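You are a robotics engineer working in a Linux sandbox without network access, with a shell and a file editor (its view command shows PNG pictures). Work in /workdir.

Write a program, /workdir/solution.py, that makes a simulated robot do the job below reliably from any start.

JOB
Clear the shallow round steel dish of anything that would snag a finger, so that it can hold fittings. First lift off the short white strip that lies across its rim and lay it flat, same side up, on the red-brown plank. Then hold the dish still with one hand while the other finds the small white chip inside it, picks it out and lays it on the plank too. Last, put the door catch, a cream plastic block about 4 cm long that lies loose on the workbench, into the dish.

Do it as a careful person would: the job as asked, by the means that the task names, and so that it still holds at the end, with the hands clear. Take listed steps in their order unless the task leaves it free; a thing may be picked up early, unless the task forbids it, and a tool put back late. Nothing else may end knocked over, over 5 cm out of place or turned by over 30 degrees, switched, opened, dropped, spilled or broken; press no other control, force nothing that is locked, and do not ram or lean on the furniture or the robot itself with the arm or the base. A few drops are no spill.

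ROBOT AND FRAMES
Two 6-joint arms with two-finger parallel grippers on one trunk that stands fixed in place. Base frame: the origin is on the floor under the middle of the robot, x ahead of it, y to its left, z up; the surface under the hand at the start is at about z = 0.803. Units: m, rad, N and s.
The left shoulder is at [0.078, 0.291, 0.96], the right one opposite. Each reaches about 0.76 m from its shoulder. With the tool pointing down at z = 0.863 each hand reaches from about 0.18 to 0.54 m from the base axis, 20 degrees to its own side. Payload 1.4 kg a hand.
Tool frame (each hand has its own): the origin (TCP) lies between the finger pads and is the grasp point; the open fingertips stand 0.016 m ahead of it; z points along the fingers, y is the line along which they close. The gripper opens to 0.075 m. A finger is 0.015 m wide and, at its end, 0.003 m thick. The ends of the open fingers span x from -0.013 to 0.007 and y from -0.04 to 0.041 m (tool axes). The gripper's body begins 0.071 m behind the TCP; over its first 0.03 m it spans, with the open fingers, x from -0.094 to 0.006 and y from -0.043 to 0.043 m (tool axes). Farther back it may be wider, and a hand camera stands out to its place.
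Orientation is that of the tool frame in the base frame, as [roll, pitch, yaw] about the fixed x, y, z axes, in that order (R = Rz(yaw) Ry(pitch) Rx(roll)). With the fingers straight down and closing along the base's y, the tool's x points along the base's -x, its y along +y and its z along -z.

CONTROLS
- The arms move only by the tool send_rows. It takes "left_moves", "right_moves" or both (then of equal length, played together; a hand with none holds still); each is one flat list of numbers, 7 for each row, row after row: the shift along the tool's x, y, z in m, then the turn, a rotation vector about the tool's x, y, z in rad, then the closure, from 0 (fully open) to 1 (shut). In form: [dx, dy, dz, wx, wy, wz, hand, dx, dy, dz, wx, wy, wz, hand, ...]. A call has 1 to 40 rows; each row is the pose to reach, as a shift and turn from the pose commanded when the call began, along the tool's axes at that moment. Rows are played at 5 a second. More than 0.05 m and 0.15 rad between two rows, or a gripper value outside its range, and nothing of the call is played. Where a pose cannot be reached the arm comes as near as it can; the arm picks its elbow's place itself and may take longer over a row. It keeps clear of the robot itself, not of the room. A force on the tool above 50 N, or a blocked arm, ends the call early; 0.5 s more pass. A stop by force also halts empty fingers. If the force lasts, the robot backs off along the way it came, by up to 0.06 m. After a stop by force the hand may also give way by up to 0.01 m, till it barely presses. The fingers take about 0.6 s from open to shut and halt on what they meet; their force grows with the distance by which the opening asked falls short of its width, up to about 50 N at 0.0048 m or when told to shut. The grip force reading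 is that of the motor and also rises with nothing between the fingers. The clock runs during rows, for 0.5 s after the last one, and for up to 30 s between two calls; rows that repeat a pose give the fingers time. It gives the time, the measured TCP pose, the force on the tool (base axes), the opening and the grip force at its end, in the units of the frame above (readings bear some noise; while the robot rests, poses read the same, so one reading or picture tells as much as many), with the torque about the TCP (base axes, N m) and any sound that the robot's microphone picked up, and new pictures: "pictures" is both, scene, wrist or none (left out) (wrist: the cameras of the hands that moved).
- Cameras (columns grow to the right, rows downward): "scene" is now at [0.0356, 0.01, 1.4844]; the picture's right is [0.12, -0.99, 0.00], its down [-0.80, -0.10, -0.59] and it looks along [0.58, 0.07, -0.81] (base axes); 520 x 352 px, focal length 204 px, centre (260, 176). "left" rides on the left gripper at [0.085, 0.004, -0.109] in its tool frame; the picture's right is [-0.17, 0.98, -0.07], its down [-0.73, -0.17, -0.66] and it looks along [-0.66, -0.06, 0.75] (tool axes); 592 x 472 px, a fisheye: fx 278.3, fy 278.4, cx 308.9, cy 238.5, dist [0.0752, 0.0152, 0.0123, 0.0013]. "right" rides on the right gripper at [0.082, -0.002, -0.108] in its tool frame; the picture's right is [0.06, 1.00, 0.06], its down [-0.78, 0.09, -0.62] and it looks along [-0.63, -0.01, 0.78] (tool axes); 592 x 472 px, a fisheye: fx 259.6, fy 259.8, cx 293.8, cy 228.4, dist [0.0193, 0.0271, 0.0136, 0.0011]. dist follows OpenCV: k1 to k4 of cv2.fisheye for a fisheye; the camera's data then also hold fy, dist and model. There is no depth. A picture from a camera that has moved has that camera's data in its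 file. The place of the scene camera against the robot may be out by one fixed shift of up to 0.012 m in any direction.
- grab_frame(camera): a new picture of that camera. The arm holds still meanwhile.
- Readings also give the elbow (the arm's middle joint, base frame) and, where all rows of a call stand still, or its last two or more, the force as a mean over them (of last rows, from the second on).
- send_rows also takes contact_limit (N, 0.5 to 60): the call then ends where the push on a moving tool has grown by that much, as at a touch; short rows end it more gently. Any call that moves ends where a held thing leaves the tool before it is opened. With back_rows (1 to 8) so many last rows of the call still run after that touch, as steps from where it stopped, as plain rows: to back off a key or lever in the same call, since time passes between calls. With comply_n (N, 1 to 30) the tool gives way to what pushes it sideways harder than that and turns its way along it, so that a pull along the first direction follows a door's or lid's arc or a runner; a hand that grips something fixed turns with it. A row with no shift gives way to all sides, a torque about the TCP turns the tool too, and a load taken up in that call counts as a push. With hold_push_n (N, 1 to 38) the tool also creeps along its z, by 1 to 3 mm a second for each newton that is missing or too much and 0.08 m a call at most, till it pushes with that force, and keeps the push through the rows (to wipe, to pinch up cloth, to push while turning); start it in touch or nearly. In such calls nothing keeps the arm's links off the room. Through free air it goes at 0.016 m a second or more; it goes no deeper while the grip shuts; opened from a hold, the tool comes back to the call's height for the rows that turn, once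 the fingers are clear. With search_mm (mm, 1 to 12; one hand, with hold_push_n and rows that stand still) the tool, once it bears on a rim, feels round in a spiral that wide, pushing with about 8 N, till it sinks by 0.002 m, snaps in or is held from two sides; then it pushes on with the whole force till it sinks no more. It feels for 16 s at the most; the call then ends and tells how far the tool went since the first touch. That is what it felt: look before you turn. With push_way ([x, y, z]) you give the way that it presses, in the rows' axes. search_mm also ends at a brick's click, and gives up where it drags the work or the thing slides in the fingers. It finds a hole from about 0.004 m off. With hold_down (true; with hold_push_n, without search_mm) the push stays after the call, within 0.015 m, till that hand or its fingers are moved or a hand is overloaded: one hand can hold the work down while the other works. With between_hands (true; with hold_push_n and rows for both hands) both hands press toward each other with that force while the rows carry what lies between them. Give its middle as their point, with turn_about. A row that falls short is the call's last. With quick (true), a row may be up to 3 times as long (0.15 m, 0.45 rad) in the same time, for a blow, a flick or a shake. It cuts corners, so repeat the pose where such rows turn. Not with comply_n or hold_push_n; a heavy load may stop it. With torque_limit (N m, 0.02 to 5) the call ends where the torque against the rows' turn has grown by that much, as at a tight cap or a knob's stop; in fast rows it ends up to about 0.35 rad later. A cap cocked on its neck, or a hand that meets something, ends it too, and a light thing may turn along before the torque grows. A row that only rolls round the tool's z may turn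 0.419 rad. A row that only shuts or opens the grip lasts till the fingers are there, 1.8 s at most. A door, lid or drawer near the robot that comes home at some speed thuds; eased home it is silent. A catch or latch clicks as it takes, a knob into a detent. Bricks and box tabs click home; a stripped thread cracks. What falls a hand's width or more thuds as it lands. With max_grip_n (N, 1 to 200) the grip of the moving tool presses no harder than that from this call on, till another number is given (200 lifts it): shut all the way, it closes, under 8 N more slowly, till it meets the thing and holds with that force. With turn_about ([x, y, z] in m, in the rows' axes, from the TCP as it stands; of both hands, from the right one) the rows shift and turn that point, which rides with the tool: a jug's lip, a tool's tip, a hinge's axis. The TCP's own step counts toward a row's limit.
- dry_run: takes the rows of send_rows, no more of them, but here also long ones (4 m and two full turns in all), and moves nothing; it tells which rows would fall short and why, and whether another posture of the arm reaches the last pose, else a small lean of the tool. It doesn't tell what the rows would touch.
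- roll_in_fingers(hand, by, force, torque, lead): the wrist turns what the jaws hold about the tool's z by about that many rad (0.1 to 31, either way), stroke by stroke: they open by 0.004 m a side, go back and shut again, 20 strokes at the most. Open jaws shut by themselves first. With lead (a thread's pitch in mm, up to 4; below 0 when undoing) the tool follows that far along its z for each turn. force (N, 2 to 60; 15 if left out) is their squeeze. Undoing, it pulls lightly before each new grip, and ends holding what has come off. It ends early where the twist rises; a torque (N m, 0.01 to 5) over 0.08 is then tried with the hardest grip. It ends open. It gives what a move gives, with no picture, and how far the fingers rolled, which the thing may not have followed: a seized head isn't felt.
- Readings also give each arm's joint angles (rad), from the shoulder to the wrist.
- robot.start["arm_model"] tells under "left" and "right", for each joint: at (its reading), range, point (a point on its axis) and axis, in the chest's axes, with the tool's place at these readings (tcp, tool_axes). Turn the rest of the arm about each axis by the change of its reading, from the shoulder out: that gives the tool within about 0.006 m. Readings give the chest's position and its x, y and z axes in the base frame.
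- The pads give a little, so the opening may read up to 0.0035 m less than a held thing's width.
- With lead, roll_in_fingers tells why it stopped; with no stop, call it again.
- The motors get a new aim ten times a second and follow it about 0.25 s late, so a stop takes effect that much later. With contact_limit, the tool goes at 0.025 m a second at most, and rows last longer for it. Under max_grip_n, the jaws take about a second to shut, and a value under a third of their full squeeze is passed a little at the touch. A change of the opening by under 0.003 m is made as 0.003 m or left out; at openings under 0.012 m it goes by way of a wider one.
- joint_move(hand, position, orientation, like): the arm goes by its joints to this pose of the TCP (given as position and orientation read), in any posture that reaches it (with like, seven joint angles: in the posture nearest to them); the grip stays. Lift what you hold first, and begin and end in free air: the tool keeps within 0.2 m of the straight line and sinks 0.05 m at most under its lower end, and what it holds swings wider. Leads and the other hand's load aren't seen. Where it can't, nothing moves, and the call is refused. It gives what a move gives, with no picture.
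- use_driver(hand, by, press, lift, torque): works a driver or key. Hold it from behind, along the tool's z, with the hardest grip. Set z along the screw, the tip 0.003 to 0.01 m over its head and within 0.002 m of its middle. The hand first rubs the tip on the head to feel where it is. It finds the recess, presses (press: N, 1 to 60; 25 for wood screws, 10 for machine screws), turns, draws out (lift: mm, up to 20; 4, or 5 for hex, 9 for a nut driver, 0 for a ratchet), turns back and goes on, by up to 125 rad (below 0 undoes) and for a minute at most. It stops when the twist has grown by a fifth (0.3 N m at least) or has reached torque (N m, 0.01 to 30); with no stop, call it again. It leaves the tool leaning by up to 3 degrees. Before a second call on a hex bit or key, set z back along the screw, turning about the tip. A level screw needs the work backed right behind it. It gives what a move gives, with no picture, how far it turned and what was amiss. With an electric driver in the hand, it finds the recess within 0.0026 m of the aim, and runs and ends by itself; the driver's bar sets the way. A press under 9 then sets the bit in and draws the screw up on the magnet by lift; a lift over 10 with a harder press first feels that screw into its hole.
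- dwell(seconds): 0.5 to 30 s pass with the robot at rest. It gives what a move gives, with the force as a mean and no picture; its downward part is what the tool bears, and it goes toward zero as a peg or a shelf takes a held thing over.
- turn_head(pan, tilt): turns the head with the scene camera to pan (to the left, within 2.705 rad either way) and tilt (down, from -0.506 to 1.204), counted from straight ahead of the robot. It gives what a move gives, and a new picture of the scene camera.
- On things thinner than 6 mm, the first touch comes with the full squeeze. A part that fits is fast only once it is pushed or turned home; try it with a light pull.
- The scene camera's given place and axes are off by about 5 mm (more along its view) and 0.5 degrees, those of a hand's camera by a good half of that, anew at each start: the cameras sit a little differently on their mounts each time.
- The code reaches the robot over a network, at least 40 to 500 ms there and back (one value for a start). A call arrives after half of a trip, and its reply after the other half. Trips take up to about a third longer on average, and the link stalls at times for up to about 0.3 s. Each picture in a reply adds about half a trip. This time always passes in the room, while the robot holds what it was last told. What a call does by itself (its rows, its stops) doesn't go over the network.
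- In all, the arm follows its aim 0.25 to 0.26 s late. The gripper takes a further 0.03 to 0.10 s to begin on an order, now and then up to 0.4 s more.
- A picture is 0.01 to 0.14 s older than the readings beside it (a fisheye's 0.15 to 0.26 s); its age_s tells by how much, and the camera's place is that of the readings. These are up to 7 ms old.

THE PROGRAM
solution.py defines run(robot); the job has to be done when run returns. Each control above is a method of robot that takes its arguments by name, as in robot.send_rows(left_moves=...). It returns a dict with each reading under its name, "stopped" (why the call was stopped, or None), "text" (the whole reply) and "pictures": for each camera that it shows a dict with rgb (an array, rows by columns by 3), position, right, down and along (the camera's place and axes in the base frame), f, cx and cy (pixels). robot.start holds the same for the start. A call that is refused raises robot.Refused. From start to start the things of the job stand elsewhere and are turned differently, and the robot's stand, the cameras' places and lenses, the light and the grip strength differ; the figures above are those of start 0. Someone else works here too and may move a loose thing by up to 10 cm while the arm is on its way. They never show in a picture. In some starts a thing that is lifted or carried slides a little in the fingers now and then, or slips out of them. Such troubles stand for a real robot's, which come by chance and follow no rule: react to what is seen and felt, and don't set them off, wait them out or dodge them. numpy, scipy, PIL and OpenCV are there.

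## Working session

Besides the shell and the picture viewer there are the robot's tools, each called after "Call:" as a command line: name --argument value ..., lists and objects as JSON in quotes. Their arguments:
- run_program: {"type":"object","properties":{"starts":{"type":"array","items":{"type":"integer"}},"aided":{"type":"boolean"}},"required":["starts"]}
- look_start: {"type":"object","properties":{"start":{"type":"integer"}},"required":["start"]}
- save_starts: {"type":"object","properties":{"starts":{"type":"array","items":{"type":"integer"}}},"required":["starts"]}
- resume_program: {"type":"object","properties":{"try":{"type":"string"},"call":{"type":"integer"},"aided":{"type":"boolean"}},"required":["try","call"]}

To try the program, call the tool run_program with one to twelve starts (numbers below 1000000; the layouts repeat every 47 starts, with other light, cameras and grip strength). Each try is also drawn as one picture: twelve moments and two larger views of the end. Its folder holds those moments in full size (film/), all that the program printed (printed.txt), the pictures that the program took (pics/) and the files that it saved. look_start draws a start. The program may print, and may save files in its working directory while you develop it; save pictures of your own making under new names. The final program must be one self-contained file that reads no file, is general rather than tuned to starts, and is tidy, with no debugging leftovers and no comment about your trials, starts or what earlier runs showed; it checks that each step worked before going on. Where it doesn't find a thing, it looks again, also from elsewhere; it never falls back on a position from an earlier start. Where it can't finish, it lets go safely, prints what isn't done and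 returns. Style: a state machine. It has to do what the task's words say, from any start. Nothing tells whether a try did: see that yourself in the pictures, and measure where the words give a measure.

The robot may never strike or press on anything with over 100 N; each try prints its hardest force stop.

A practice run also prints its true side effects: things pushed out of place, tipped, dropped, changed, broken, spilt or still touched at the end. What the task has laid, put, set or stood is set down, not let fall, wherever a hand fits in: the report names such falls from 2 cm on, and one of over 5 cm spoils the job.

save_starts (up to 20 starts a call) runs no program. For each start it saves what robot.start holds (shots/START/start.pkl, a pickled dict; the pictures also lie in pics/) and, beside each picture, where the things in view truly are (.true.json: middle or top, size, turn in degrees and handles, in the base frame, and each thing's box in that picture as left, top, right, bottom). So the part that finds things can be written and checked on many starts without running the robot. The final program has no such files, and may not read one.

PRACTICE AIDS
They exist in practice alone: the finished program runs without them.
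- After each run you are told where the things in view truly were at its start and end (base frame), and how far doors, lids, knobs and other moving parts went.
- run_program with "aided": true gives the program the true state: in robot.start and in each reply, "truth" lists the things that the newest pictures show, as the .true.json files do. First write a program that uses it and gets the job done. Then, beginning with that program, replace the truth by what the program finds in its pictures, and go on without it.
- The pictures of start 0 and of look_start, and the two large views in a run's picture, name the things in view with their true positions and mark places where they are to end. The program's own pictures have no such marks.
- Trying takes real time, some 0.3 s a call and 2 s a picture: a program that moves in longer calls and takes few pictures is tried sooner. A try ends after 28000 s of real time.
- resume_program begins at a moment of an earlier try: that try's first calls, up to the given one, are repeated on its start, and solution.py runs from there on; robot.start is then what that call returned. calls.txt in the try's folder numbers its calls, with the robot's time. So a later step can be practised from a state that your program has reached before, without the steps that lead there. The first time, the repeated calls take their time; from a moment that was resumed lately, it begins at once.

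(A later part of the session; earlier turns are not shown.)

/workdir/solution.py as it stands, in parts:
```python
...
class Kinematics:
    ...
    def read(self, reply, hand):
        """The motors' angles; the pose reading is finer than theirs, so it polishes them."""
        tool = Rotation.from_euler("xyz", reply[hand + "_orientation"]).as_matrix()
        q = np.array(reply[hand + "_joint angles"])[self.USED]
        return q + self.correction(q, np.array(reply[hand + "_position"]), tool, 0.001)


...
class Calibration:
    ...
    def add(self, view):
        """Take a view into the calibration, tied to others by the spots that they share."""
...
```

```bash
cd /workdir && cat parts/40_motion.py
```

```text
# ------------------------------------------------------------------ motion

TRAVEL_HEIGHT = 0.06
CARRY_HEIGHT = 0.052


class Trouble(Exception):
    """A step did not work out."""


class Arm:
    """Moves one arm to true poses, allowing for its calibration and the friction of its joints.

    joints and command are the motors' angles, as read and as asked; ways tells on which side of
    their backlash the first two joints rest.
    """

    # How far each joint trails its command (rad), and how much that grows with its load (rad / N m).
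    FRICTION = np.array([3.2, 4.5, 5.7, 4.0, 4.6, 4.5]) / 1000
    FRICTION_BY_LOAD = np.array([0, 0.8, 0, 0, 0, 0]) / 1000
    BACKLASH = 0.0025
    FOLDING = np.array([0, -0.5, 1, -0.5, 0, 0])
    END_MARGIN = np.array([0.06, 0.06, 0.22, 0.05, 0.06, 0.08])

    def __init__(self, rig, hand):
        self.rig, self.hand = rig, hand
        self.nominal = rig.calibration.nominal[hand]
        self.low, self.high = self.nominal.low + self.END_MARGIN, self.nominal.high - self.END_MARGIN
        self.joints = self.command = self.nominal.read(rig.reply, hand)
        self.ways, self.closure = np.zeros(2), 0.0

    def update(self, reply):
        joints = self.nominal.read(reply, self.hand)
        self.ways = np.clip(self.ways + (joints - self.joints)[:2] / self.BACKLASH, -1, 1)
        self.joints = joints

    @property
    def model(self):
        return self.rig.calibration.model(self.hand)

    @property
    def opening(self):
        return self.rig.reply[self.hand + "_grip_width"]

    def loads(self, joints, ways):
        """What bends the joints, in the order of Calibration.LOADED_JOINTS."""
        torque = self.nominal.gravity_torque(joints)
        return np.r_[ways, torque[[1, 3, 4]], np.tanh(torque[4] / 0.05)]

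    def friction(self, joints):
        return self.FRICTION + self.FRICTION_BY_LOAD * np.abs(self.nominal.gravity_torque(joints))

    def error(self, joints, ways):
        return self.rig.calibration.joint_error(self.hand, self.loads(joints, ways))

    def true_joints(self):
        return self.joints + self.error(self.joints, self.ways)

    def joints_for(self, position, tool):
        return self.model.inverse(position[None], tool[None])[0]

    def motors_for(self, true, ways):
        rough = true - self.error(true, ways)
        return np.clip(true - self.error(rough, ways), self.nominal.low + 0.02, self.nominal.high - 0.02)

    def chain(self):
        return self.model.chain(self.true_joints())

    def pose(self):
        return self.chain()[:2]

    def strain(self, positions, tools):
        """A cost for poses that grows as the elbow straightens, and is endless out of reach."""
        joints = self.model.inverse(positions, tools) - self.error(self.joints, self.ways)
        within = np.all((joints > self.low) & (joints < self.high), -1)
        return np.where(within, (np.maximum(self.low[2] + 0.35 - joints[:, 2], 0) / 0.25) ** 2, np.inf)

    def distance(self, points):
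        """Distance from points to the hand, or to an upright wall along the arm and all beyond it."""
        origin, axes, joints, _ = self.chain()
        span, offset = (joints[3] - joints[0])[:2], (points - joints[0])[..., :2]
        beyond = offset @ unit(span) - length_of(span)
        inward = SIDE[self.hand] * offset @ unit(span[::-1] * [1, -1])
        nearest = np.where(beyond > 0, np.hypot(beyond, np.maximum(inward, 0)), inward) - 0.05
        local = (points - origin) @ axes
        for low, high in HAND_BOXES:
            nearest = np.minimum(nearest, length_of(local - np.clip(local, low, high)))
        return nearest

    def way_to(self, position, tool, step):
        """Poses from here to there, round the arm's base and through the range of its wrist."""
        base = at_height(self.model.points[0], 0)

        def coordinates(point, axes):
            bearing = self.model.bearing_to(point)
            yaw, tilt, lean = tool_angles(axes)
            return np.array([bearing, flat_distance(point, base), point[2], wrap(yaw - bearing), tilt, lean])

        start, end = coordinates(*self.pose()), coordinates(position, tool)
        change = end - start
        travel = np.linalg.norm([change[0] * max(start[1], end[1]), change[1], change[2]])
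        turning = np.linalg.norm([change[0] + change[3], change[4], change[5]])
        rows = np.arange(1, int(max(travel / step, turning / min(0.11, 6 * step))) + 6)
        speed = np.minimum(np.minimum(rows / 4, (rows[::-1] / 6) ** 1.5), 1)
        share = np.cumsum(speed) / speed.sum()
        bearing, radius, z, yaw, tilt, lean = (start + np.outer(share, change)).T
        return base + heading(bearing) * radius[:, None] + np.outer(z, UP), tool_axes(bearing + yaw, tilt, lean)

    def move(self, position, tool, step=0.03, opening=None):
        """Go to a pose; each joint's command leads it by its friction."""
        last, ways, lead, commands = self.true_joints(), self.ways, self.command - self.joints, []
        positions, tools = self.way_to(position, tool, step)
        for wanted, true in zip(positions, self.model.inverse(positions, tools)):
            ways = np.clip(ways + (true - last)[:2] / self.BACKLASH, -1, 1)
            aim = self.motors_for(true, ways)
            height = self.model.pose(aim + self.error(aim, ways))[0][2]
            if height < min(wanted[2] - 0.008, self.rig.bench_z + 0.085):
                raise Trouble(f"the {self.hand} arm has no level way to its next pose")
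            friction = self.friction(aim)
            lead, last = np.clip(lead + 4 * (true - last), -friction, friction), true
            commands.append(aim + lead)
        if opening is not None:
            self.closure = self.closure_for(opening)
        self.send(commands + commands[-1:] * 3)

    def raised(self, position, tool, height):
        """The position at which the whole hand is at least so high above the bench."""
        return at_height(position, max(position[2], self.rig.bench_z + height + hand_drop(tool, self.opening)))

    def rise(self, height=TRAVEL_HEIGHT, step=0.015):
        position, tool = self.pose()
        above = self.raised(position, tool, height)
        if above[2] > position[2] + 0.004:
            self.move(above, tool, step)

    def travel(self, position, tool, opening=FULL_OPENING):
        """Go over the things and round the other arm to a pose, or to above it if it lies among them."""
        self.rise()
        if self.is_parked():
            self.move(*self.gate())
        position = self.raised(position, tool, TRAVEL_HEIGHT)
        passed = posed(hand_points(FULL_OPENING)[0], *self.way_to(position, tool, 0.03))
        if self.rig.other(self).distance(passed).min() < 0.012:
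            base, outward = self.model.points[0], turn(0.25 * SIDE[self.hand] * UP)
            for point, axes in (self.pose(), (position, tool)):
                self.cross(base + outward @ (point - base), outward @ axes, opening)
        if self.cross(position, tool, opening):
            self.move(position, tool, 0.015)

    def cross(self, position, tool, opening):
        """Go to a pose or, where tall clutter is in the way, to high above it.  Returns True in that case."""
        blocked = self.rig.clutter_gap(*self.way_to(position, tool, 0.03)).min() < 0.015
        if blocked:
            self.rise(Clutter.HEIGHT + 0.02)
            position = self.raised(position, tool, Clutter.HEIGHT + 0.02)
        self.move(position, tool, opening=opening)
        return blocked

    def is_parked(self):
        return SIDE[self.hand] * self.model.bearing_to(self.pose()[0]) > 60 * DEG

    def park(self):
        """Swing out to the side, high over the bench and out of the scene camera's way."""
        if not self.is_parked():
            self.travel(*self.gate())
            self.move(np.array([0.17, 0.5 * SIDE[self.hand], 1.0]), tool_axes(55 * DEG * SIDE[self.hand], 10 * DEG))

    def gate(self):
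        """The pose, high and straight ahead of the shoulder, between the parking place and the work."""
        return np.array([0.33, 0.29 * SIDE[self.hand], 0.99]), tool_axes(0.0, 15 * DEG)

    def nudge(self, true):
        """Move the command slowly toward these joint angles, taking up most of the friction at once.

        A lead of the elbow well beyond its friction is only scatter, which a nearly straight arm magnifies.
        """
        change, friction, lead = true - self.true_joints(), self.friction(self.joints), self.command - self.joints
        lead -= (lead[2] - np.clip(lead[2], -1.5 * friction[2], 1.5 * friction[2])) * self.FOLDING
        ways = np.sign(change) * (np.abs(change) > 0.0008)
        start = self.joints + lead + ways * np.maximum(0.7 * friction - ways * lead, 0)
        end = start + 0.9 * (self.motors_for(true, np.where(ways[:2], ways[:2], self.ways)) - self.joints)
        rows = int(length_of(self.model.pose(true)[0] - self.pose()[0]) / 0.003) + 2
        self.send([*np.linspace(start, end, rows), *[end] * 3])

    def settle(self, position, tool, tolerance=0.0012):
        """Creep to a pose close by, through free air."""
        true = self.joints_for(position, tool)
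        position = self.model.pose(true)[0]
        for allowed in tolerance * np.geomspace(1, 3, 18):
            here, axes = self.pose()
            gap, turning = position - here, turn_vector(tool @ axes.T)
            if max(length_of(gap[:2]), abs(gap[2]) / 1.5, length_of(turning) / 10) < allowed:
                return
            if self.press() > 0.008:
                raise Trouble(f"the {self.hand} hand has met something")
            self.nudge(true)
        raise Trouble(f"the {self.hand} hand does not get to its pose")

    def ease_up(self):
        """Take the arm's weight off what the hand holds."""
        position, tool = self.pose()
        self.nudge(self.joints_for(position + 0.0012 * UP, tool))

    def press(self):
        """How much farther the command lies below the hand than friction can account for."""
        here, _, points, axes = self.chain()
        held_back = np.abs(np.cross(axes, here - points)[:, 2]) @ self.friction(self.joints)
        return self.nominal.pose(self.joints)[0][2] - self.nominal.pose(self.command)[0][2] - held_back

    def touch_down(self, position, tool, beyond):
        """Sink step by step onto what lies at a pose, but no farther than so much beyond it."""
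        sinking = self.joints_for(position - 0.002 * UP, tool) - self.joints_for(position, tool)
        height, stalls = self.pose()[0][2] - position[2], 0
        for _ in range(20):
            if height < -beyond:
                return
            if height > 0.007:
                self.nudge(self.joints_for(position + (height - 0.005) * UP, tool))
            else:
                self.send([self.command + sinking] * 3)
            height, before = self.pose()[0][2] - position[2], height
            stalls = stalls + 1 if height > before - 0.001 else 0
            if stalls == 1 and self.press() > 0.002 or stalls > 1 and (self.press() > -0.0015 or height < 0.0015):
                return

    @staticmethod
    def closure_for(opening):
        return 0.0 if opening >= FULL_OPENING else 1 - opening / 0.076

    def grip(self, opening, force=None):
        """Open or shut the fingers in place.  Returns the opening that they came to."""
        self.closure = self.closure_for(opening)
        self.send([self.command] * (7 if force else 3), **({"max_grip_n": force} if force else {}))
        return self.opening

    def ease_shut(self, opening):
        """Close step by step, so that a thin thing is met without a jolt."""
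        for wider in (0.012, 0.007, 0.0035, 0.0):
            self.grip(opening + wider)

    def send(self, commands, **options):
        fine, last = [], self.command
        for command in np.clip(commands, self.nominal.low + 0.005, self.nominal.high - 0.005):
            (here, axes), (there, tool) = self.nominal.pose(last), self.nominal.pose(command)
            parts = max(np.linalg.norm(there - here) / 0.04, np.linalg.norm(turn_vector(tool @ axes.T)) / 0.12)
            fine.extend(np.linspace(last, command, int(parts) + 2)[1:])
            last = command
        for first in range(0, len(fine), 40):
            here, axes = self.nominal.pose(self.command)
            rows = [np.r_[(there - here) @ axes, turn_vector(axes.T @ tool), self.closure]
                    for there, tool in map(self.nominal.pose, fine[first:first + 40])]
            self.command = fine[first + len(rows) - 1]
            reply = self.rig.call("send_rows", **{self.hand + "_moves": np.ravel(rows).tolist()}, **options)
            if reply["stopped"] or "short by" in reply["text"]:
                self.command = self.joints
                raise Trouble(reply["stopped"] or f"the {self.hand} arm fell short of a pose")


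class Rig:
    """The robot with its calibration, its arms and its cameras."""

    def __init__(self, robot):
        self.robot, self.reply = robot, robot.start
        self.calibration = Calibration(robot.start)
        self.arms = {hand: Arm(self, hand) for hand in HANDS}
        self.clutter = None

    @property
    def bench_z(self):
        return self.calibration.bench_z

    def other(self, arm):
        return self.arms["left" if arm.hand == "right" else "right"]

    def clutter_gap(self, positions, tools):
        """A hand's distance to the tall clutter, in each pose."""
        if self.clutter is None:
            return np.full(len(positions), np.inf)
        return self.clutter.distance(posed(np.vstack(BOX_CORNERS), positions - self.bench_z * UP, tools)).min(1)

    def call(self, control, **arguments):
        self.reply = getattr(self.robot, control)(**arguments)
        for arm in self.arms.values():
            arm.update(self.reply)
        return self.reply

    def picture(self, name):
        """A new view with the robot blanked out.  The first one and the hands' refine the calibration."""
        view = View(name, self.robot.grab_frame(camera=name)["pictures"][name])
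        if name in self.arms:
            arm = self.arms[name]
            view.joints, view.loads, view.opening = arm.joints, arm.loads(arm.joints, arm.ways), arm.opening
        self.calibration.place(view)
        for arm in self.arms.values():
            tcp, tool, joints, _ = arm.chain()
            if arm.hand == name:
                tcp, tool = view.tool_pose
            else:
                cube = np.stack(combinations(*[(-0.04, 0.04)] * 3), -1)
                for start, end in zip(joints[:3], joints[1:4]):
                    view.hide(np.vstack([start + cube, end + cube]), 2)
            rough = arm.hand == name and name not in self.calibration.fingertips
            for part in hand_parts(arm.opening)[:-1 if arm.hand == name else None]:
                view.hide(part @ tool.T + tcp, 14 if rough else 4)
        if name in self.arms or not self.calibration.views:
            self.calibration.add(view)
        return view

    def overview(self):
        """A view of the whole bench, with both arms out of the way."""
        for arm in self.arms.values():
            arm.park()
        return self.picture("scene")
```

```bash
cd /workdir && cat parts/50_planning.py parts/60_finding.py
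```

```text
# ---------------------------------------------------------------- planning

PLATFORM = Block("platform", (0.6, 0.86, 0.07), (0, 0, 0), 0, 0).at((-0.15, 0))
# How much of the safety margins a pose may use up where no other will do.
BRUSH = 0.003
# How far fingertips that are tilted by 45 degrees slide ahead as they bear down.
SKID = 0.0035

Grasp = namedtuple("Grasp", "arm position tool opening width on_ground thing")


class Planner:
    """Chooses poses that an arm reaches with its hand clear of the things and of the other hand."""

    def __init__(self, rig, things):
        self.rig, self.things = rig, things

    def room(self, arm, positions, tools, opening, ignore=None):
        """The room round the hand beyond the safety margins, in each pose.  Fingers may touch bench and plank."""
        local, on_finger = hand_points(opening)
        points = posed(local, positions - self.rig.bench_z * UP, tools)
        room = np.where(on_finger, np.inf, points[..., 2])
        for thing in [PLATFORM, *self.things.values()]:
            near = (points[..., 2] < thing.top + 0.02) & (thing.name != ignore)
            if thing.name == PLANK.name:
                near &= ~on_finger | (points[..., 2] < thing.top - 0.003)
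            room[near] = np.minimum(room[near], thing.distance(points[near]))
        room[room < 0] = -1
        if not self.rig.other(arm).is_parked():
            room = np.minimum(room, self.rig.other(arm).distance(points + self.rig.bench_z * UP) - 0.015)
        return np.min(room - 0.03 * length_of(local - TIP_CORNERS[0]), axis=1)

    def ranked(self, arm, positions, tools, cost, opening, ignore=None):
        """Yields the indices of the poses that will do, the cheap and roomy ones first."""
        cost = cost + arm.strain(positions, tools)
        opening, order = np.broadcast_to(opening, cost.shape), np.flatnonzero(np.isfinite(cost))
        cost[order] += (np.maximum(0.045 - self.rig.clutter_gap(positions[order], tools[order]), 0) / 0.01) ** 2
        order, waiting = order[np.argsort(cost[order])], []
        for first in range(0, len(order), 500):
            batch = order[first:first + 500]
            room = self.room(arm, positions[batch], tools[batch], opening[batch], ignore)
            total = cost[batch] + (np.maximum(0.006 - room, 0) / 0.002) ** 2 + 30 * (room < 0)
            waiting = sorted(waiting + list(zip(total[room > -BRUSH], batch[room > -BRUSH])))
            while waiting and (waiting[0][0] <= cost[batch[-1]] or batch[-1] == order[-1]):
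                yield waiting.pop(0)[1]

    def view(self, arm, thing, earlier=()):
        """A pose from which the hand's camera looks down on a thing, from another side than before."""
        target = at_height(thing.xy, self.rig.bench_z + thing.top)
        yaw, tilt, lean, aside, distance = combinations(
            degrees(-100, 100, 20), degrees(0, 50, 10), degrees(-45, 45, 15),
            degrees(5, 20, 15), (0.18, 0.21, 0.24, 0.28, 0.33))
        tools = tool_axes(arm.model.bearing_to(target) + yaw, tilt, lean)
        rays = tools[..., 2] * np.cos(aside)[:, None] - tools[..., 0] * np.sin(aside)[:, None]
        positions = target - rays * distance[:, None] - tools @ self.rig.calibration.mount(arm.hand)[0]
        turning = length_of(arm.model.inverse(positions, tools) - arm.joints)
        cost = (8 * (1 + rays[:, 2]) + 0.5 * turning ** 2 - aside
                + ((distance - 0.19 - 0.25 * thing.size[0]) / 0.06) ** 2)
        for view in earlier:
            cost += 3 * np.maximum(1 - np.linalg.norm(rays - unit(target - view.position), axis=1) / 0.35, 0)
        cost[positions[:, 2] - hand_drop(tools, FULL_OPENING) < self.rig.bench_z + TRAVEL_HEIGHT] = np.inf
        cost[self.rig.clutter_gap(positions, tools) < 0.02] = np.inf
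        for k in self.ranked(arm, positions, tools, cost, FULL_OPENING):
            return positions[k], tools[k]
        return None

    def grasp(self, arm, thing):
        """The best grasp with which the thing can also be set down where it belongs."""
        tried, goal = set(), self.drawing_out if thing.under_dish else self.setting_down
        for grasp in self.grasps(arm, thing):
            attitude = (grasp.width, *np.round(tool_angles(grasp.tool)[1:], 2))
            if attitude not in tried and goal(grasp):
                return grasp
            tried.add(attitude)
        return None

    def grasps(self, arm, thing):
        """Yields grasps across a block."""
        length = thing.size[0]
        if thing.is_long:
            choices = (0, 2), degrees(-24, 24, 6), np.linspace(-1, 1, 13) * (length / 2 - 0.012), [0.02]
        else:
            choices = range(4), [0.0], np.linspace(-0.3, 0.3, 5) * thing.size[1], (0.006, 0.009, 0.012, 0.016)
        tilts = degrees(-21 if thing.under_dish else 0, 51, 3)
        side, lean, along, gap, skew, tilt = combinations(*choices, degrees(-20, 20, 5), tilts)
        width = np.where(side % 2, length, thing.size[1])
        opening = width + gap + 0.012 * np.abs(skew)
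        yaw = thing.yaw + side * np.pi / 2
        tools = tool_axes(yaw + skew, tilt, lean)
        spots = at_height(thing.xy, 0) + heading(yaw) * along[:, None]
        top = thing.top + thing.slope * thing.local(spots)[:, 0]
        if thing.is_long:
            ground, depth = self.things.ground(spots), 0.0105
        else:
            ground, depth = np.full(len(spots), thing.foot), 0.017
        level = np.maximum(top - depth, ground)
        pads = np.column_stack(np.broadcast_arrays(0.002, 0, 0.017 - (top - level) / 2))
        positions = spots - np.einsum("nij,nj->ni", tools, pads)
        positions[:, 2] = self.rig.bench_z + level + tip_drop(tools)
        off_middle = (along + SKID * np.tan(tilt) * (level == ground)) / length
        cost = ((skew / (9 * DEG)) ** 2 + ((tilt - 15 * DEG) / (20 * DEG)) ** 2 + (lean / (8 * DEG)) ** 2
                + (off_middle / 0.2) ** 2 + (np.maximum(0.016 - gap, 0) / 0.005) ** 2
                + (width - thing.size[1]) / 0.01)
        misses = (np.abs(lean) > 0.01) | ((0.5 - off_middle) * length < 0.0025) | (ground > top - 0.002)
        cost[(level == ground) & misses] = np.inf
        for k in self.ranked(arm, positions, tools, cost, opening, thing.name):
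            middle = spots[k] - heading(yaw[k] + skew[k]) * along[k]
            yield Grasp(arm, positions[k], tools[k], opening[k], width[k], level[k] == ground[k],
                        thing.at(middle, thing.yaw + skew[k], slope=thing.slope))

    def carrying(self, grasp, middles, yaws, height):
        """Poses that bring the grasped thing level to places, it and the hand down to that height."""
        thing = grasp.thing
        turns = (Rotation.from_rotvec(np.multiply.outer(yaws, UP)).as_matrix()
                 @ turn([0, np.arctan(thing.slope), 0]) @ turn([0, 0, -thing.yaw]))
        offsets = turns @ (grasp.position - at_height(thing.xy, self.rig.bench_z + thing.foot))
        tools = turns @ grasp.tool
        offsets[..., 2] = np.maximum(offsets[..., 2], hand_drop(tools, grasp.width))
        return at_height(middles, self.rig.bench_z + height) + offsets, tools

    def spots_on_plank(self, thing):
        """Middles, yaws and costs of the places on the plank, and their height."""
        plank = self.things[PLANK.name]
        yaws = np.append(degrees(-15, 15, 5), degrees(165, 195, 5)) if thing.is_long else degrees(0, 345, 15)
        along, across, yaw = combinations(np.linspace(-0.16, 0.16, 33), np.linspace(-0.025, 0.025, 5), yaws)
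        middles = at_height(plank.xy, 0) + np.outer(along, heading(plank.yaw))
        middles += np.outer(across, heading(plank.yaw + np.pi / 2))
        ends = [middles + sign * heading(plank.yaw + yaw) * thing.size[0] / 2 for sign in (-1, 1)]
        margin = plank.margin(np.array(ends)).min(0) - thing.size[1] / 2
        for other in self.things.values():
            if other.name not in (thing.name, plank.name):
                axis = at_height(np.linspace(*ends, 9), plank.top)
                margin = np.minimum(margin, other.distance(axis).min(0) - thing.size[1] / 2)
        cost = (np.maximum(0.035 - margin, 0) / 0.01) ** 2 + (along / (0.05 if thing.is_long else 0.15)) ** 2
        return middles, plank.yaw + yaw, np.where(margin > 0.008, cost, np.inf), plank.top

    def spots_in_dish(self):
        """Middles, yaws and costs of the places on the dish's floor, and their height."""
        dish = self.things[DISH.name]
        off, way, yaw = combinations((0, 0.005, 0.01, 0.015), degrees(0, 315, 45), degrees(0, 350, 10))
        middles = at_height(dish.xy, 0) + heading(way) * off[:, None]
        return middles, yaw, (off / 0.007) ** 2, dish.FLOOR

    def setting_down(self, grasp):
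        """The grasped thing as it will lie when it is set down where it belongs."""
        arm, thing = grasp.arm, grasp.thing
        inside = self.things[DISH.name] if thing.name == CATCH.name else None
        middles, yaws, cost, foot = self.spots_in_dish() if inside else self.spots_on_plank(thing)
        positions, tools = self.carrying(grasp, middles, yaws, foot)
        ahead = np.arctan2(-tools[:, 1, 0], -tools[:, 0, 0])
        cost = (cost + 0.3 * wrap(ahead - arm.model.bearing_to(positions.T)) ** 2
                + 0.3 * wrap(yaws - thing.yaw) ** 2 + 4 * length_of(middles[:, :2] - thing.xy))
        for k in self.ranked(arm, positions, tools, cost, grasp.width + 0.012, thing.name):
            return thing.at(middles[k], yaws[k], foot, inside)
        return None

    def drawing_out(self, grasp):
        """The grasped strip as it will lie once it is drawn out from under the dish."""
        strip, dish = grasp.thing, self.things[DISH.name]
        side, along = combinations((-1, 1), (0.01, 0.02, 0.03))
        outward = np.sign(strip.local(grasp.position)[0]) * heading(strip.yaw)
        middles = (at_height(strip.xy, 0) + np.outer(along, outward)
                   + np.outer(side * (dish.radius + 0.04), np.cross(UP, outward)))
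        positions, tools = self.carrying(grasp, middles, np.full(len(side), strip.yaw), 0.0)
        for k in self.ranked(grasp.arm, positions, tools, 50 * (middles[:, 0] - along), grasp.opening, strip.name):
            goal = STRIP.at(middles[k], strip.yaw)
            if self.things.ground(goal.body()).max() == 0:
                return goal
        return None

    def hold(self, arm):
        """A pose with the fingers astride the dish's wall, on the side away from the other hand."""
        dish = self.things[DISH.name]
        way, side, tilt = combinations(degrees(77, 181, 26), (-1, 1), degrees(-15, 30, 5))
        outward = heading(way * SIDE[arm.hand])
        tools = tool_axes(way * SIDE[arm.hand] + side * np.pi / 2, tilt, side * dish.SLANT)
        rims = at_height(dish.xy, self.rig.bench_z + dish.top) + outward * (dish.radius - 0.001)
        positions = rims - tools @ [-0.002, 0, 0.003]
        cost = ((way - 100 * DEG) / (25 * DEG)) ** 2 + (tilt / (15 * DEG)) ** 2
        for k in self.ranked(arm, positions, tools, cost, 0.03, dish.name):
            return positions[k], tools[k]
        return None


# ----------------------------------------------------------------- finding

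BENCH_LOW, BENCH_HIGH = np.array([0.18, -0.55]), np.array([0.76, 0.45])
# Calibration poses of the left hand, mirrored for the right: x, y, height, then yaw, tilt, lean in degrees.
CALIBRATION_POSES = [(0.42, 0.28, 0.18, 0, 8, 0), (0.44, 0.22, 0.12, 35, 5, -12),
                     (0.45, 0.12, 0.13, -90, 0, 0), (0.50, 0.08, 0.15, -100, 10, 30),
                     (0.52, 0.00, 0.15, -35, 38, 0), (0.46, 0.05, 0.17, -30, 15, 0)]
GOOD_MERIT, FAIR_MERIT = 0.55, 0.28
STRAY = 0.14


class Finder:
    """Keeps track of where the things lie."""

    def __init__(self, rig, planner):
        self.rig, self.planner, self.things = rig, planner, planner.things
        self.recent, self.confirmed = [], set()

    def calibrate(self, arm):
        side = SIDE[arm.hand]
        for x, y, height, yaw, tilt, lean in CALIBRATION_POSES:
            arm.travel(np.array([x, side * y, self.rig.bench_z + height]),
                       tool_axes(side * yaw * DEG, tilt * DEG, side * lean * DEG))
            self.rig.picture(arm.hand)
        self.rig.calibration.see_fingers(arm.hand)

    def without_others(self, view, thing):
        """The view with the other white things blanked out, and the dish if it stands on the thing."""
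        view = copy.copy(view)
        view.free = view.free.copy()
        for name in self.confirmed - {thing.name, DISH.name, PLANK.name}:
            view.hide(self.things[name].body() + self.rig.bench_z * UP, 1)
        if thing.under_dish:
            dish = self.things[DISH.name]
            view.hide(dish.at(dish.xy, foot=thing.top).body() + self.rig.bench_z * UP, 1)
        return view

    def spot(self, thing, view, low, high, count, least_merit):
        """The places between two corners where the view shows the thing, best first."""
        views, clutter, rated = [self.without_others(view, thing)], self.rig.clutter, []
        for merit, found in candidates(thing, views, self.rig.bench_z, low, high, count):
            for _ in range(2):
                rested = self.things.rested(found)
                if abs(rested.foot - found.foot) > 0.001 or abs(rested.slope - found.slope) > 0.01:
                    ray = at_height(found.xy, self.rig.bench_z + found.top) - view.position
                    rested.xy = found.xy + ray[:2] / ray[2] * (rested.foot - found.foot)
                    merit, found = rate(rested, views, self.rig.bench_z)
            if clutter and clutter.covers(at_height(found.xy, found.top)):
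                merit -= 0.4
            rated.append((merit, found))
        return [found for merit, found in sorted(rated, key=lambda entry: -entry[0]) if merit > least_merit]

    def spot_around(self, thing, view, xy, reach, least_merit=GOOD_MERIT):
        return self.spot(thing, view, xy - reach, xy + reach, 3, least_merit)

    def spot_anywhere(self, thing, view, least_merit):
        return self.spot(thing, view, BENCH_LOW, BENCH_HIGH, 6, least_merit)

    def look_at(self, arm, thing, earlier=()):
        pose = self.planner.view(arm, thing, earlier)
        if pose is None:
            return None
        arm.travel(*pose)
        self.recent.append(self.rig.picture(arm.hand))
        return self.recent[-1]

    def shows_well(self, view, thing):
        middle = at_height(thing.xy, self.rig.bench_z + thing.top)
        ray = middle - view.position
        return length_of(ray) < 0.3 and unit(ray)[2] < -0.8 and view.sees(middle)

    def examine(self, arm, thing):
        """The thing as measured from two sides with the hand's camera; None if too many looks miss it."""
        ready = [view for view in self.recent[-2:] if view.name == arm.hand and self.shows_well(view, thing)]
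        tried, good, misses, patience = [], [], 0, 2 if thing.inside else 1
        while len(good) < 2:
            fresh = not ready
            view = self.look_at(arm, thing, tried) if fresh else ready.pop()
            if view is None:
                return None
            tried.append(view)
            places = self.spot_around(thing, view, thing.xy, 0.01 if good else 0.04)
            if places:
                thing = places[0]
                good.append(self.without_others(view, thing))
            elif fresh:
                misses += 1
                if misses > patience + len(good):
                    return None
        return fit(thing, good, self.rig.bench_z)

    def examine_ends(self, arm, strip):
        """The strip under the dish, as measured by its ends in views from all round; or None."""
        spots = strip.xy + heading(SIDE[arm.hand] * degrees(180, 450, 90))[:, :2] * strip.size[0] / 2
        looks = [self.look_at(arm, CHIP.at(spot)) for spot in spots]
        views = [self.without_others(view, strip) for view in looks if view]
        if not views:
            return None
        merit, found = candidates(strip, views, self.rig.bench_z, strip.xy - 0.015, strip.xy + 0.015, 1)[0]
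        return found if merit > GOOD_MERIT else None

    def guesses(self, arm, kind):
        """Yields places to examine: where the thing was, what shows around there, then all the bench."""
        last = self.things.get(kind.name)
        if last:
            yield self.things.rested(last)
            if kind is STRIP and self.things[DISH.name].margin(last.xy) > 0:
                yield COVERED_STRIP.at(self.things[DISH.name].xy)
            if self.recent:
                yield from self.spot_around(kind, self.recent[-1], last.xy, STRAY, FAIR_MERIT)
        arm.park()
        yield from self.spot_anywhere(kind, self.rig.picture("scene"), FAIR_MERIT)
        for y, x in itertools.product(SIDE[arm.hand] * np.array([0.3, 0.15, 0.0, -0.1]), (0.4, 0.55)):
            view = self.look_at(arm, PLANK.at((x, y)))
            if view:
                yield from self.spot_around(kind, view, np.array([x, y]), STRAY)

    def find(self, arm, kind):
        for guess in self.guesses(arm, kind):
            found = self.examine_ends(arm, guess) if guess.under_dish else self.examine(arm, guess)
            if found:
                self.things[kind.name] = self.things.rested(found)
                self.confirmed.add(kind.name)
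                return self.things[kind.name]
        raise Trouble(f"the {kind.name} was not found")

    def has_moved(self, arm, support):
        """Whether a new picture shows the dish or the plank in another place, which is then noted.

        The plank's ends lie outside what a hand's camera sees well, so the scene camera watches it.
        """
        view, last = self.rig.picture("scene" if support is PLANK else arm.hand), self.things[support.name]
        places = [] if self.still_there(support, view) else self.spot_around(last, view, last.xy, STRAY)
        if places:
            self.things[support.name] = places[0]
        return bool(places)

    def still_there(self, kind, view):
        """False if the view shows the thing's known place without it."""
        thing, views = self.things[kind.name], [self.without_others(view, kind)]
        quality, seen = agreement(thing, views, self.rig.bench_z)
        if seen < 0.3 or quality > FAIR_MERIT:
            return True
        fitted = fit(thing, views, self.rig.bench_z)
        quality, _ = agreement(fitted, views, self.rig.bench_z)
        return quality > FAIR_MERIT and flat_distance(fitted.xy, thing.xy) < 0.006
```

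```bash
cd /workdir && cat parts/70_job.py
```

```text
# --------------------------------------------------------------------- job

Step = namedtuple("Step", "kind hand support wording")
STEPS = (Step(STRIP, "right", PLANK, "lay the strip on the plank"),
         Step(CHIP, "right", PLANK, "lay the chip on the plank while the dish is held"),
         Step(CATCH, "left", DISH, "put the door catch into the dish"))
GRIP_FORCE = 25
WALL_OPENING = 0.03
MOST_VISITS = 10


class Job:
    """The state machine.  Each state is a method that returns the next one or raises Trouble."""

    def __init__(self, robot):
        self.rig, self.things = Rig(robot), Bench()
        self.planner = Planner(self.rig, self.things)
        self.finder = Finder(self.rig, self.planner)
        self.steadying = self.rig.arms["left"]
        self.step = self.grasp = self.goal = self.doubted = None
        self.holding_dish, self.to_do, self.reviewed = False, list(STEPS), set()

    @property
    def arm(self):
        return self.rig.arms[self.step.hand]

    @property
    def needs_hold(self):
        return self.step is not None and (self.step.kind is CHIP or self.things.strip_is_covered)

    def run(self):
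        state, visits = self.calibrate, Counter()
        while state:
            visits[state, self.step] += 1
            if visits[state, self.step] > MOST_VISITS:
                state = self.give_up
            try:
                state = state()
            except (Trouble, self.rig.robot.Refused) as trouble:
                print(f"{state.__name__}: {trouble}")
                state = self.recover

    # The states

    def calibrate(self):
        for arm in self.rig.arms.values():
            arm.rise(0.15)
        self.rig.call("turn_head", pan=0.0, tilt=1.0)
        self.rig.overview()
        for arm in self.rig.arms.values():
            self.finder.calibrate(arm)
            arm.park()
        return self.survey

    def survey(self):
        view = self.rig.overview()
        for kind in (PLANK, DISH):
            places = self.finder.spot_anywhere(kind, view, GOOD_MERIT)
            self.things[kind.name] = places[0] if places else self.finder.find(self.rig.arms["right"], kind)
        plank, dish = self.things[PLANK.name], self.things[DISH.name]
        plank.usual = plank.size
        self.rig.clutter = Clutter(view, self.rig.bench_z, (plank, dish))
        self.things[STRIP.name], self.things[CHIP.name] = STRIP.at(dish.xy), CHIP.at(dish.xy)
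        return self.choose_step

    def choose_step(self):
        self.step = self.to_do[0] if self.to_do else None
        if self.needs_hold != self.holding_dish:
            return self.hold_dish if self.needs_hold else self.free_dish
        return self.locate if self.step else self.review

    def hold_dish(self):
        arm = self.steadying
        self.arm.travel(*self.arm.gate())
        self.finder.find(arm, DISH)
        pose = self.planner.hold(arm)
        if pose is None:
            raise Trouble("the dish's rim is out of reach")
        position, tool = pose
        approach = 0.022 * tool[:, 2]
        arm.travel(position - approach, tool, WALL_OPENING)
        self.last_look(arm, DISH)
        arm.move(position - approach, tool, 0.015)
        arm.settle(position - approach, tool, 0.002)
        self.holding_dish = True
        arm.settle(position, tool)
        arm.ease_shut(0.0015)
        arm.ease_up()
        if not self.dish_is_pinched():
            raise Trouble("the dish's wall is not in the fingers")
        return self.locate

    def free_dish(self):
        self.holding_dish = False
        self.steadying.grip(WALL_OPENING)
        position, tool = self.steadying.pose()
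        self.steadying.move(position - 0.025 * tool[:, 2], tool, 0.01)
        self.steadying.rise()
        self.finder.recent.clear()
        return self.choose_step

    def locate(self):
        """Find the step's thing.  The step is done when it is seen lying where it belongs."""
        if not self.holding_dish:
            self.rig.other(self.arm).park()
        last = self.things.get(self.step.kind.name)
        if last and self.things[PLANK.name].margin(last.xy) > 0:
            self.finder.has_moved(self.arm, PLANK)
        else:
            self.finder.find(self.arm, DISH)
        if self.lies_in_place(self.finder.find(self.arm, self.step.kind)):
            self.to_do.remove(self.step)
            return self.choose_step
        return self.take if self.needs_hold == self.holding_dish else self.choose_step

    def take(self):
        arm, thing = self.arm, self.things[self.step.kind.name]
        grasp = self.planner.grasp(arm, thing)
        if grasp is None:
            raise Trouble(f"there is no way to grasp the {thing.name}")
        position, tool = grasp.position, grasp.tool
        arm.travel(position, tool, grasp.opening)
        self.last_look(arm, thing.inside or thing)
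        if self.holding_dish and not self.dish_is_pinched():
            raise Trouble("the dish is no longer held")
        above = arm.raised(position, tool, thing.top + 0.01)
        arm.move(above, tool, 0.015)
        arm.settle(above, tool)
        if grasp.on_ground:
            arm.touch_down(position, tool, 0.012)
            if arm.pose()[0][2] > position[2] + 0.002:
                arm.grip(grasp.width + 0.003)
                arm.touch_down(position, tool, 0.002)
        else:
            arm.settle(position, tool)
        arm.grip(grasp.width - 0.009, GRIP_FORCE)
        self.grasp = grasp._replace(position=at_height(grasp.position, arm.pose()[0][2]))
        self.check_grip()
        return self.draw_out if thing.under_dish else self.carry

    def draw_out(self):
        """Slide a strip on which the dish stands out from under it, to be taken anew by its middle."""
        self.goal = self.planner.drawing_out(self.grasp)
        if self.goal is None:
            raise Trouble("there is no room to draw the strip out")
        self.arm.move(*self.planner.carrying(self.grasp, self.goal.xy, self.goal.yaw, 0.002), 0.005)
        self.check_grip()
        return self.set_down

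    def carry(self):
        """Lift the thing and bring it over its place; look whether that place is still there."""
        arm, grasp = self.arm, self.grasp
        carried = self.carried_thing()
        lifted = self.planner.carrying(grasp, carried.xy, carried.yaw, CARRY_HEIGHT)
        arm.move(*lifted, 0.01)
        arm.settle(*lifted, 0.004)
        self.check_grip()
        self.goal = self.planner.setting_down(grasp)
        if self.goal is None:
            raise Trouble(f"there is no place for the {carried.name} within reach")
        arm.move(*self.planner.carrying(grasp, self.goal.xy, self.goal.yaw, CARRY_HEIGHT), 0.02)
        self.check_grip()
        self.things[carried.name] = self.goal.at(self.goal.xy, foot=CARRY_HEIGHT)
        return self.carry if self.finder.has_moved(arm, self.step.support) else self.set_down

    def set_down(self):
        arm, goal = self.arm, self.goal
        position, tool = self.planner.carrying(self.grasp, goal.xy, goal.yaw, goal.foot)
        arm.move(position + 0.01 * UP, tool, 0.01)
        arm.touch_down(position, tool, 0.001)
        self.grasp, self.things[goal.name], self.reviewed = None, goal, set()
        arm.grip(arm.opening + 0.012)
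        arm.rise(step=0.01)
        return self.choose_step

    def review(self):
        """With the hands out of the way, see that all still lies where it was put; in doubt, look closely."""
        view = self.rig.overview()
        self.to_do = [step for step in STEPS if step not in self.reviewed
                      and not all(self.finder.still_there(kind, view) for kind in (step.kind, step.support))]
        self.reviewed.update(self.to_do)
        if self.to_do:
            self.finder.recent.clear()
            return self.choose_step
        print("Done: the strip and the chip lie on the plank, the door catch in the dish.")
        return None

    def recover(self):
        """After a trouble: go on with what is still in the fingers, else draw the hands up and look anew."""
        self.finder.recent.clear()
        if self.grasp and self.has_grip():
            return self.draw_out if self.grasp.thing.under_dish else self.carry
        if self.grasp:
            self.things[self.grasp.thing.name] = self.carried_thing()
            self.finder.confirmed.discard(self.grasp.thing.name)
            opening, self.grasp = self.grasp.opening, None
            if self.arm.opening > 0.002:
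                self.arm.grip(max(opening, self.arm.opening + 0.006))
        for arm in self.rig.arms.values():
            if arm is not self.steadying or not self.holding_dish:
                arm.rise()
        if self.holding_dish and not self.dish_is_pinched():
            return self.free_dish
        if len(self.rig.calibration.fingertips) < len(HANDS):
            return self.calibrate
        return self.choose_step if self.rig.clutter else self.survey

    def give_up(self):
        """Put down what is held, clear the hands and say what is left."""
        actions = [self.put_down_here] * bool(self.grasp) + [self.free_dish] * self.holding_dish
        for action in actions + [arm.park for arm in self.rig.arms.values()]:
            try:
                action()
            except (Trouble, self.rig.robot.Refused) as trouble:
                print(f"give_up: {trouble}")
        print("Not done:", "; ".join(step.wording for step in self.to_do) or "the last look at the work")

    # What the states are made of

    def last_look(self, arm, kind):
        """Stop if the thing seems gone, unless it seemed so before and was then found in the same place."""
        self.finder.recent.clear()
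        thing, doubted = self.things[kind.name], self.doubted
        self.doubted = None if self.finder.still_there(kind, self.rig.picture(arm.hand)) else thing
        if self.doubted and not (doubted and flat_distance(doubted.xy, thing.xy) < 0.004):
            raise Trouble(f"the {kind.name} is no longer where it was")

    def dish_is_pinched(self):
        return self.steadying.opening > 0.0009 and self.rig.reply[self.steadying.hand + "_grasp_force"] > 2

    def has_grip(self):
        return -0.006 < self.arm.opening - self.grasp.width < 0.008

    def check_grip(self):
        if not self.has_grip():
            raise Trouble(f"the {self.grasp.thing.name} is not in the fingers")

    def carried_thing(self):
        """The grasped thing, as far as the hand has taken it."""
        thing, (position, tool) = self.grasp.thing, self.arm.pose()
        turned = tool @ self.grasp.tool.T
        middle = position + turned @ (at_height(thing.xy, self.rig.bench_z + thing.foot) - self.grasp.position)
        return thing.at(middle, angle_about(UP, heading(0.0), turned @ heading(thing.yaw)))

    def put_down_here(self):
        self.goal = self.things.rested(self.carried_thing())
        self.set_down()

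    def lies_in_place(self, thing):
        if thing.name == CHIP.name and self.things[STRIP.name].margin(thing.outline()[0]).max() > -0.002:
            return False
        return self.things[self.step.support.name].margin(thing.body()).min() > 0.004


def run(robot):
    Job(robot).run()
```

```bash
cd /workdir && awk 'length>120{print FILENAME": "FNR": "length}' solution.py; python -m pyflakes solution.py 2>&1 | head; grep -nE "open\(|pickle|truth|\.save|imwrite|TODO|start [0-9]|debug" solution.py; python - <<'E'
import ast,re,collections
s=open('solution.py').read()
t=ast.parse(s)
names=set()
for n in ast.walk(t):
    if isinstance(n,(ast.FunctionDef,ast.ClassDef)): names.add(n.name)
    elif isinstance(n,ast.Name) and isinstance(n.ctx,ast.Store): names.add(n.id)
    elif isinstance(n,ast.Attribute) and isinstance(n.ctx,ast.Store): names.add(n.attr)
c=collections.Counter(re.findall(r'\w+',s))
print('once:',[n for n in names if c[n]<2])
E
cp solution.py dev/final_024.py; rm -rf dev/parts_024; cp -r parts dev/parts_024; md5sum solution.py
```

```text
python3.13: No module named pyflakes
once: []
b53d43e6489786951f2ac69e7d8e343f  solution.py
```

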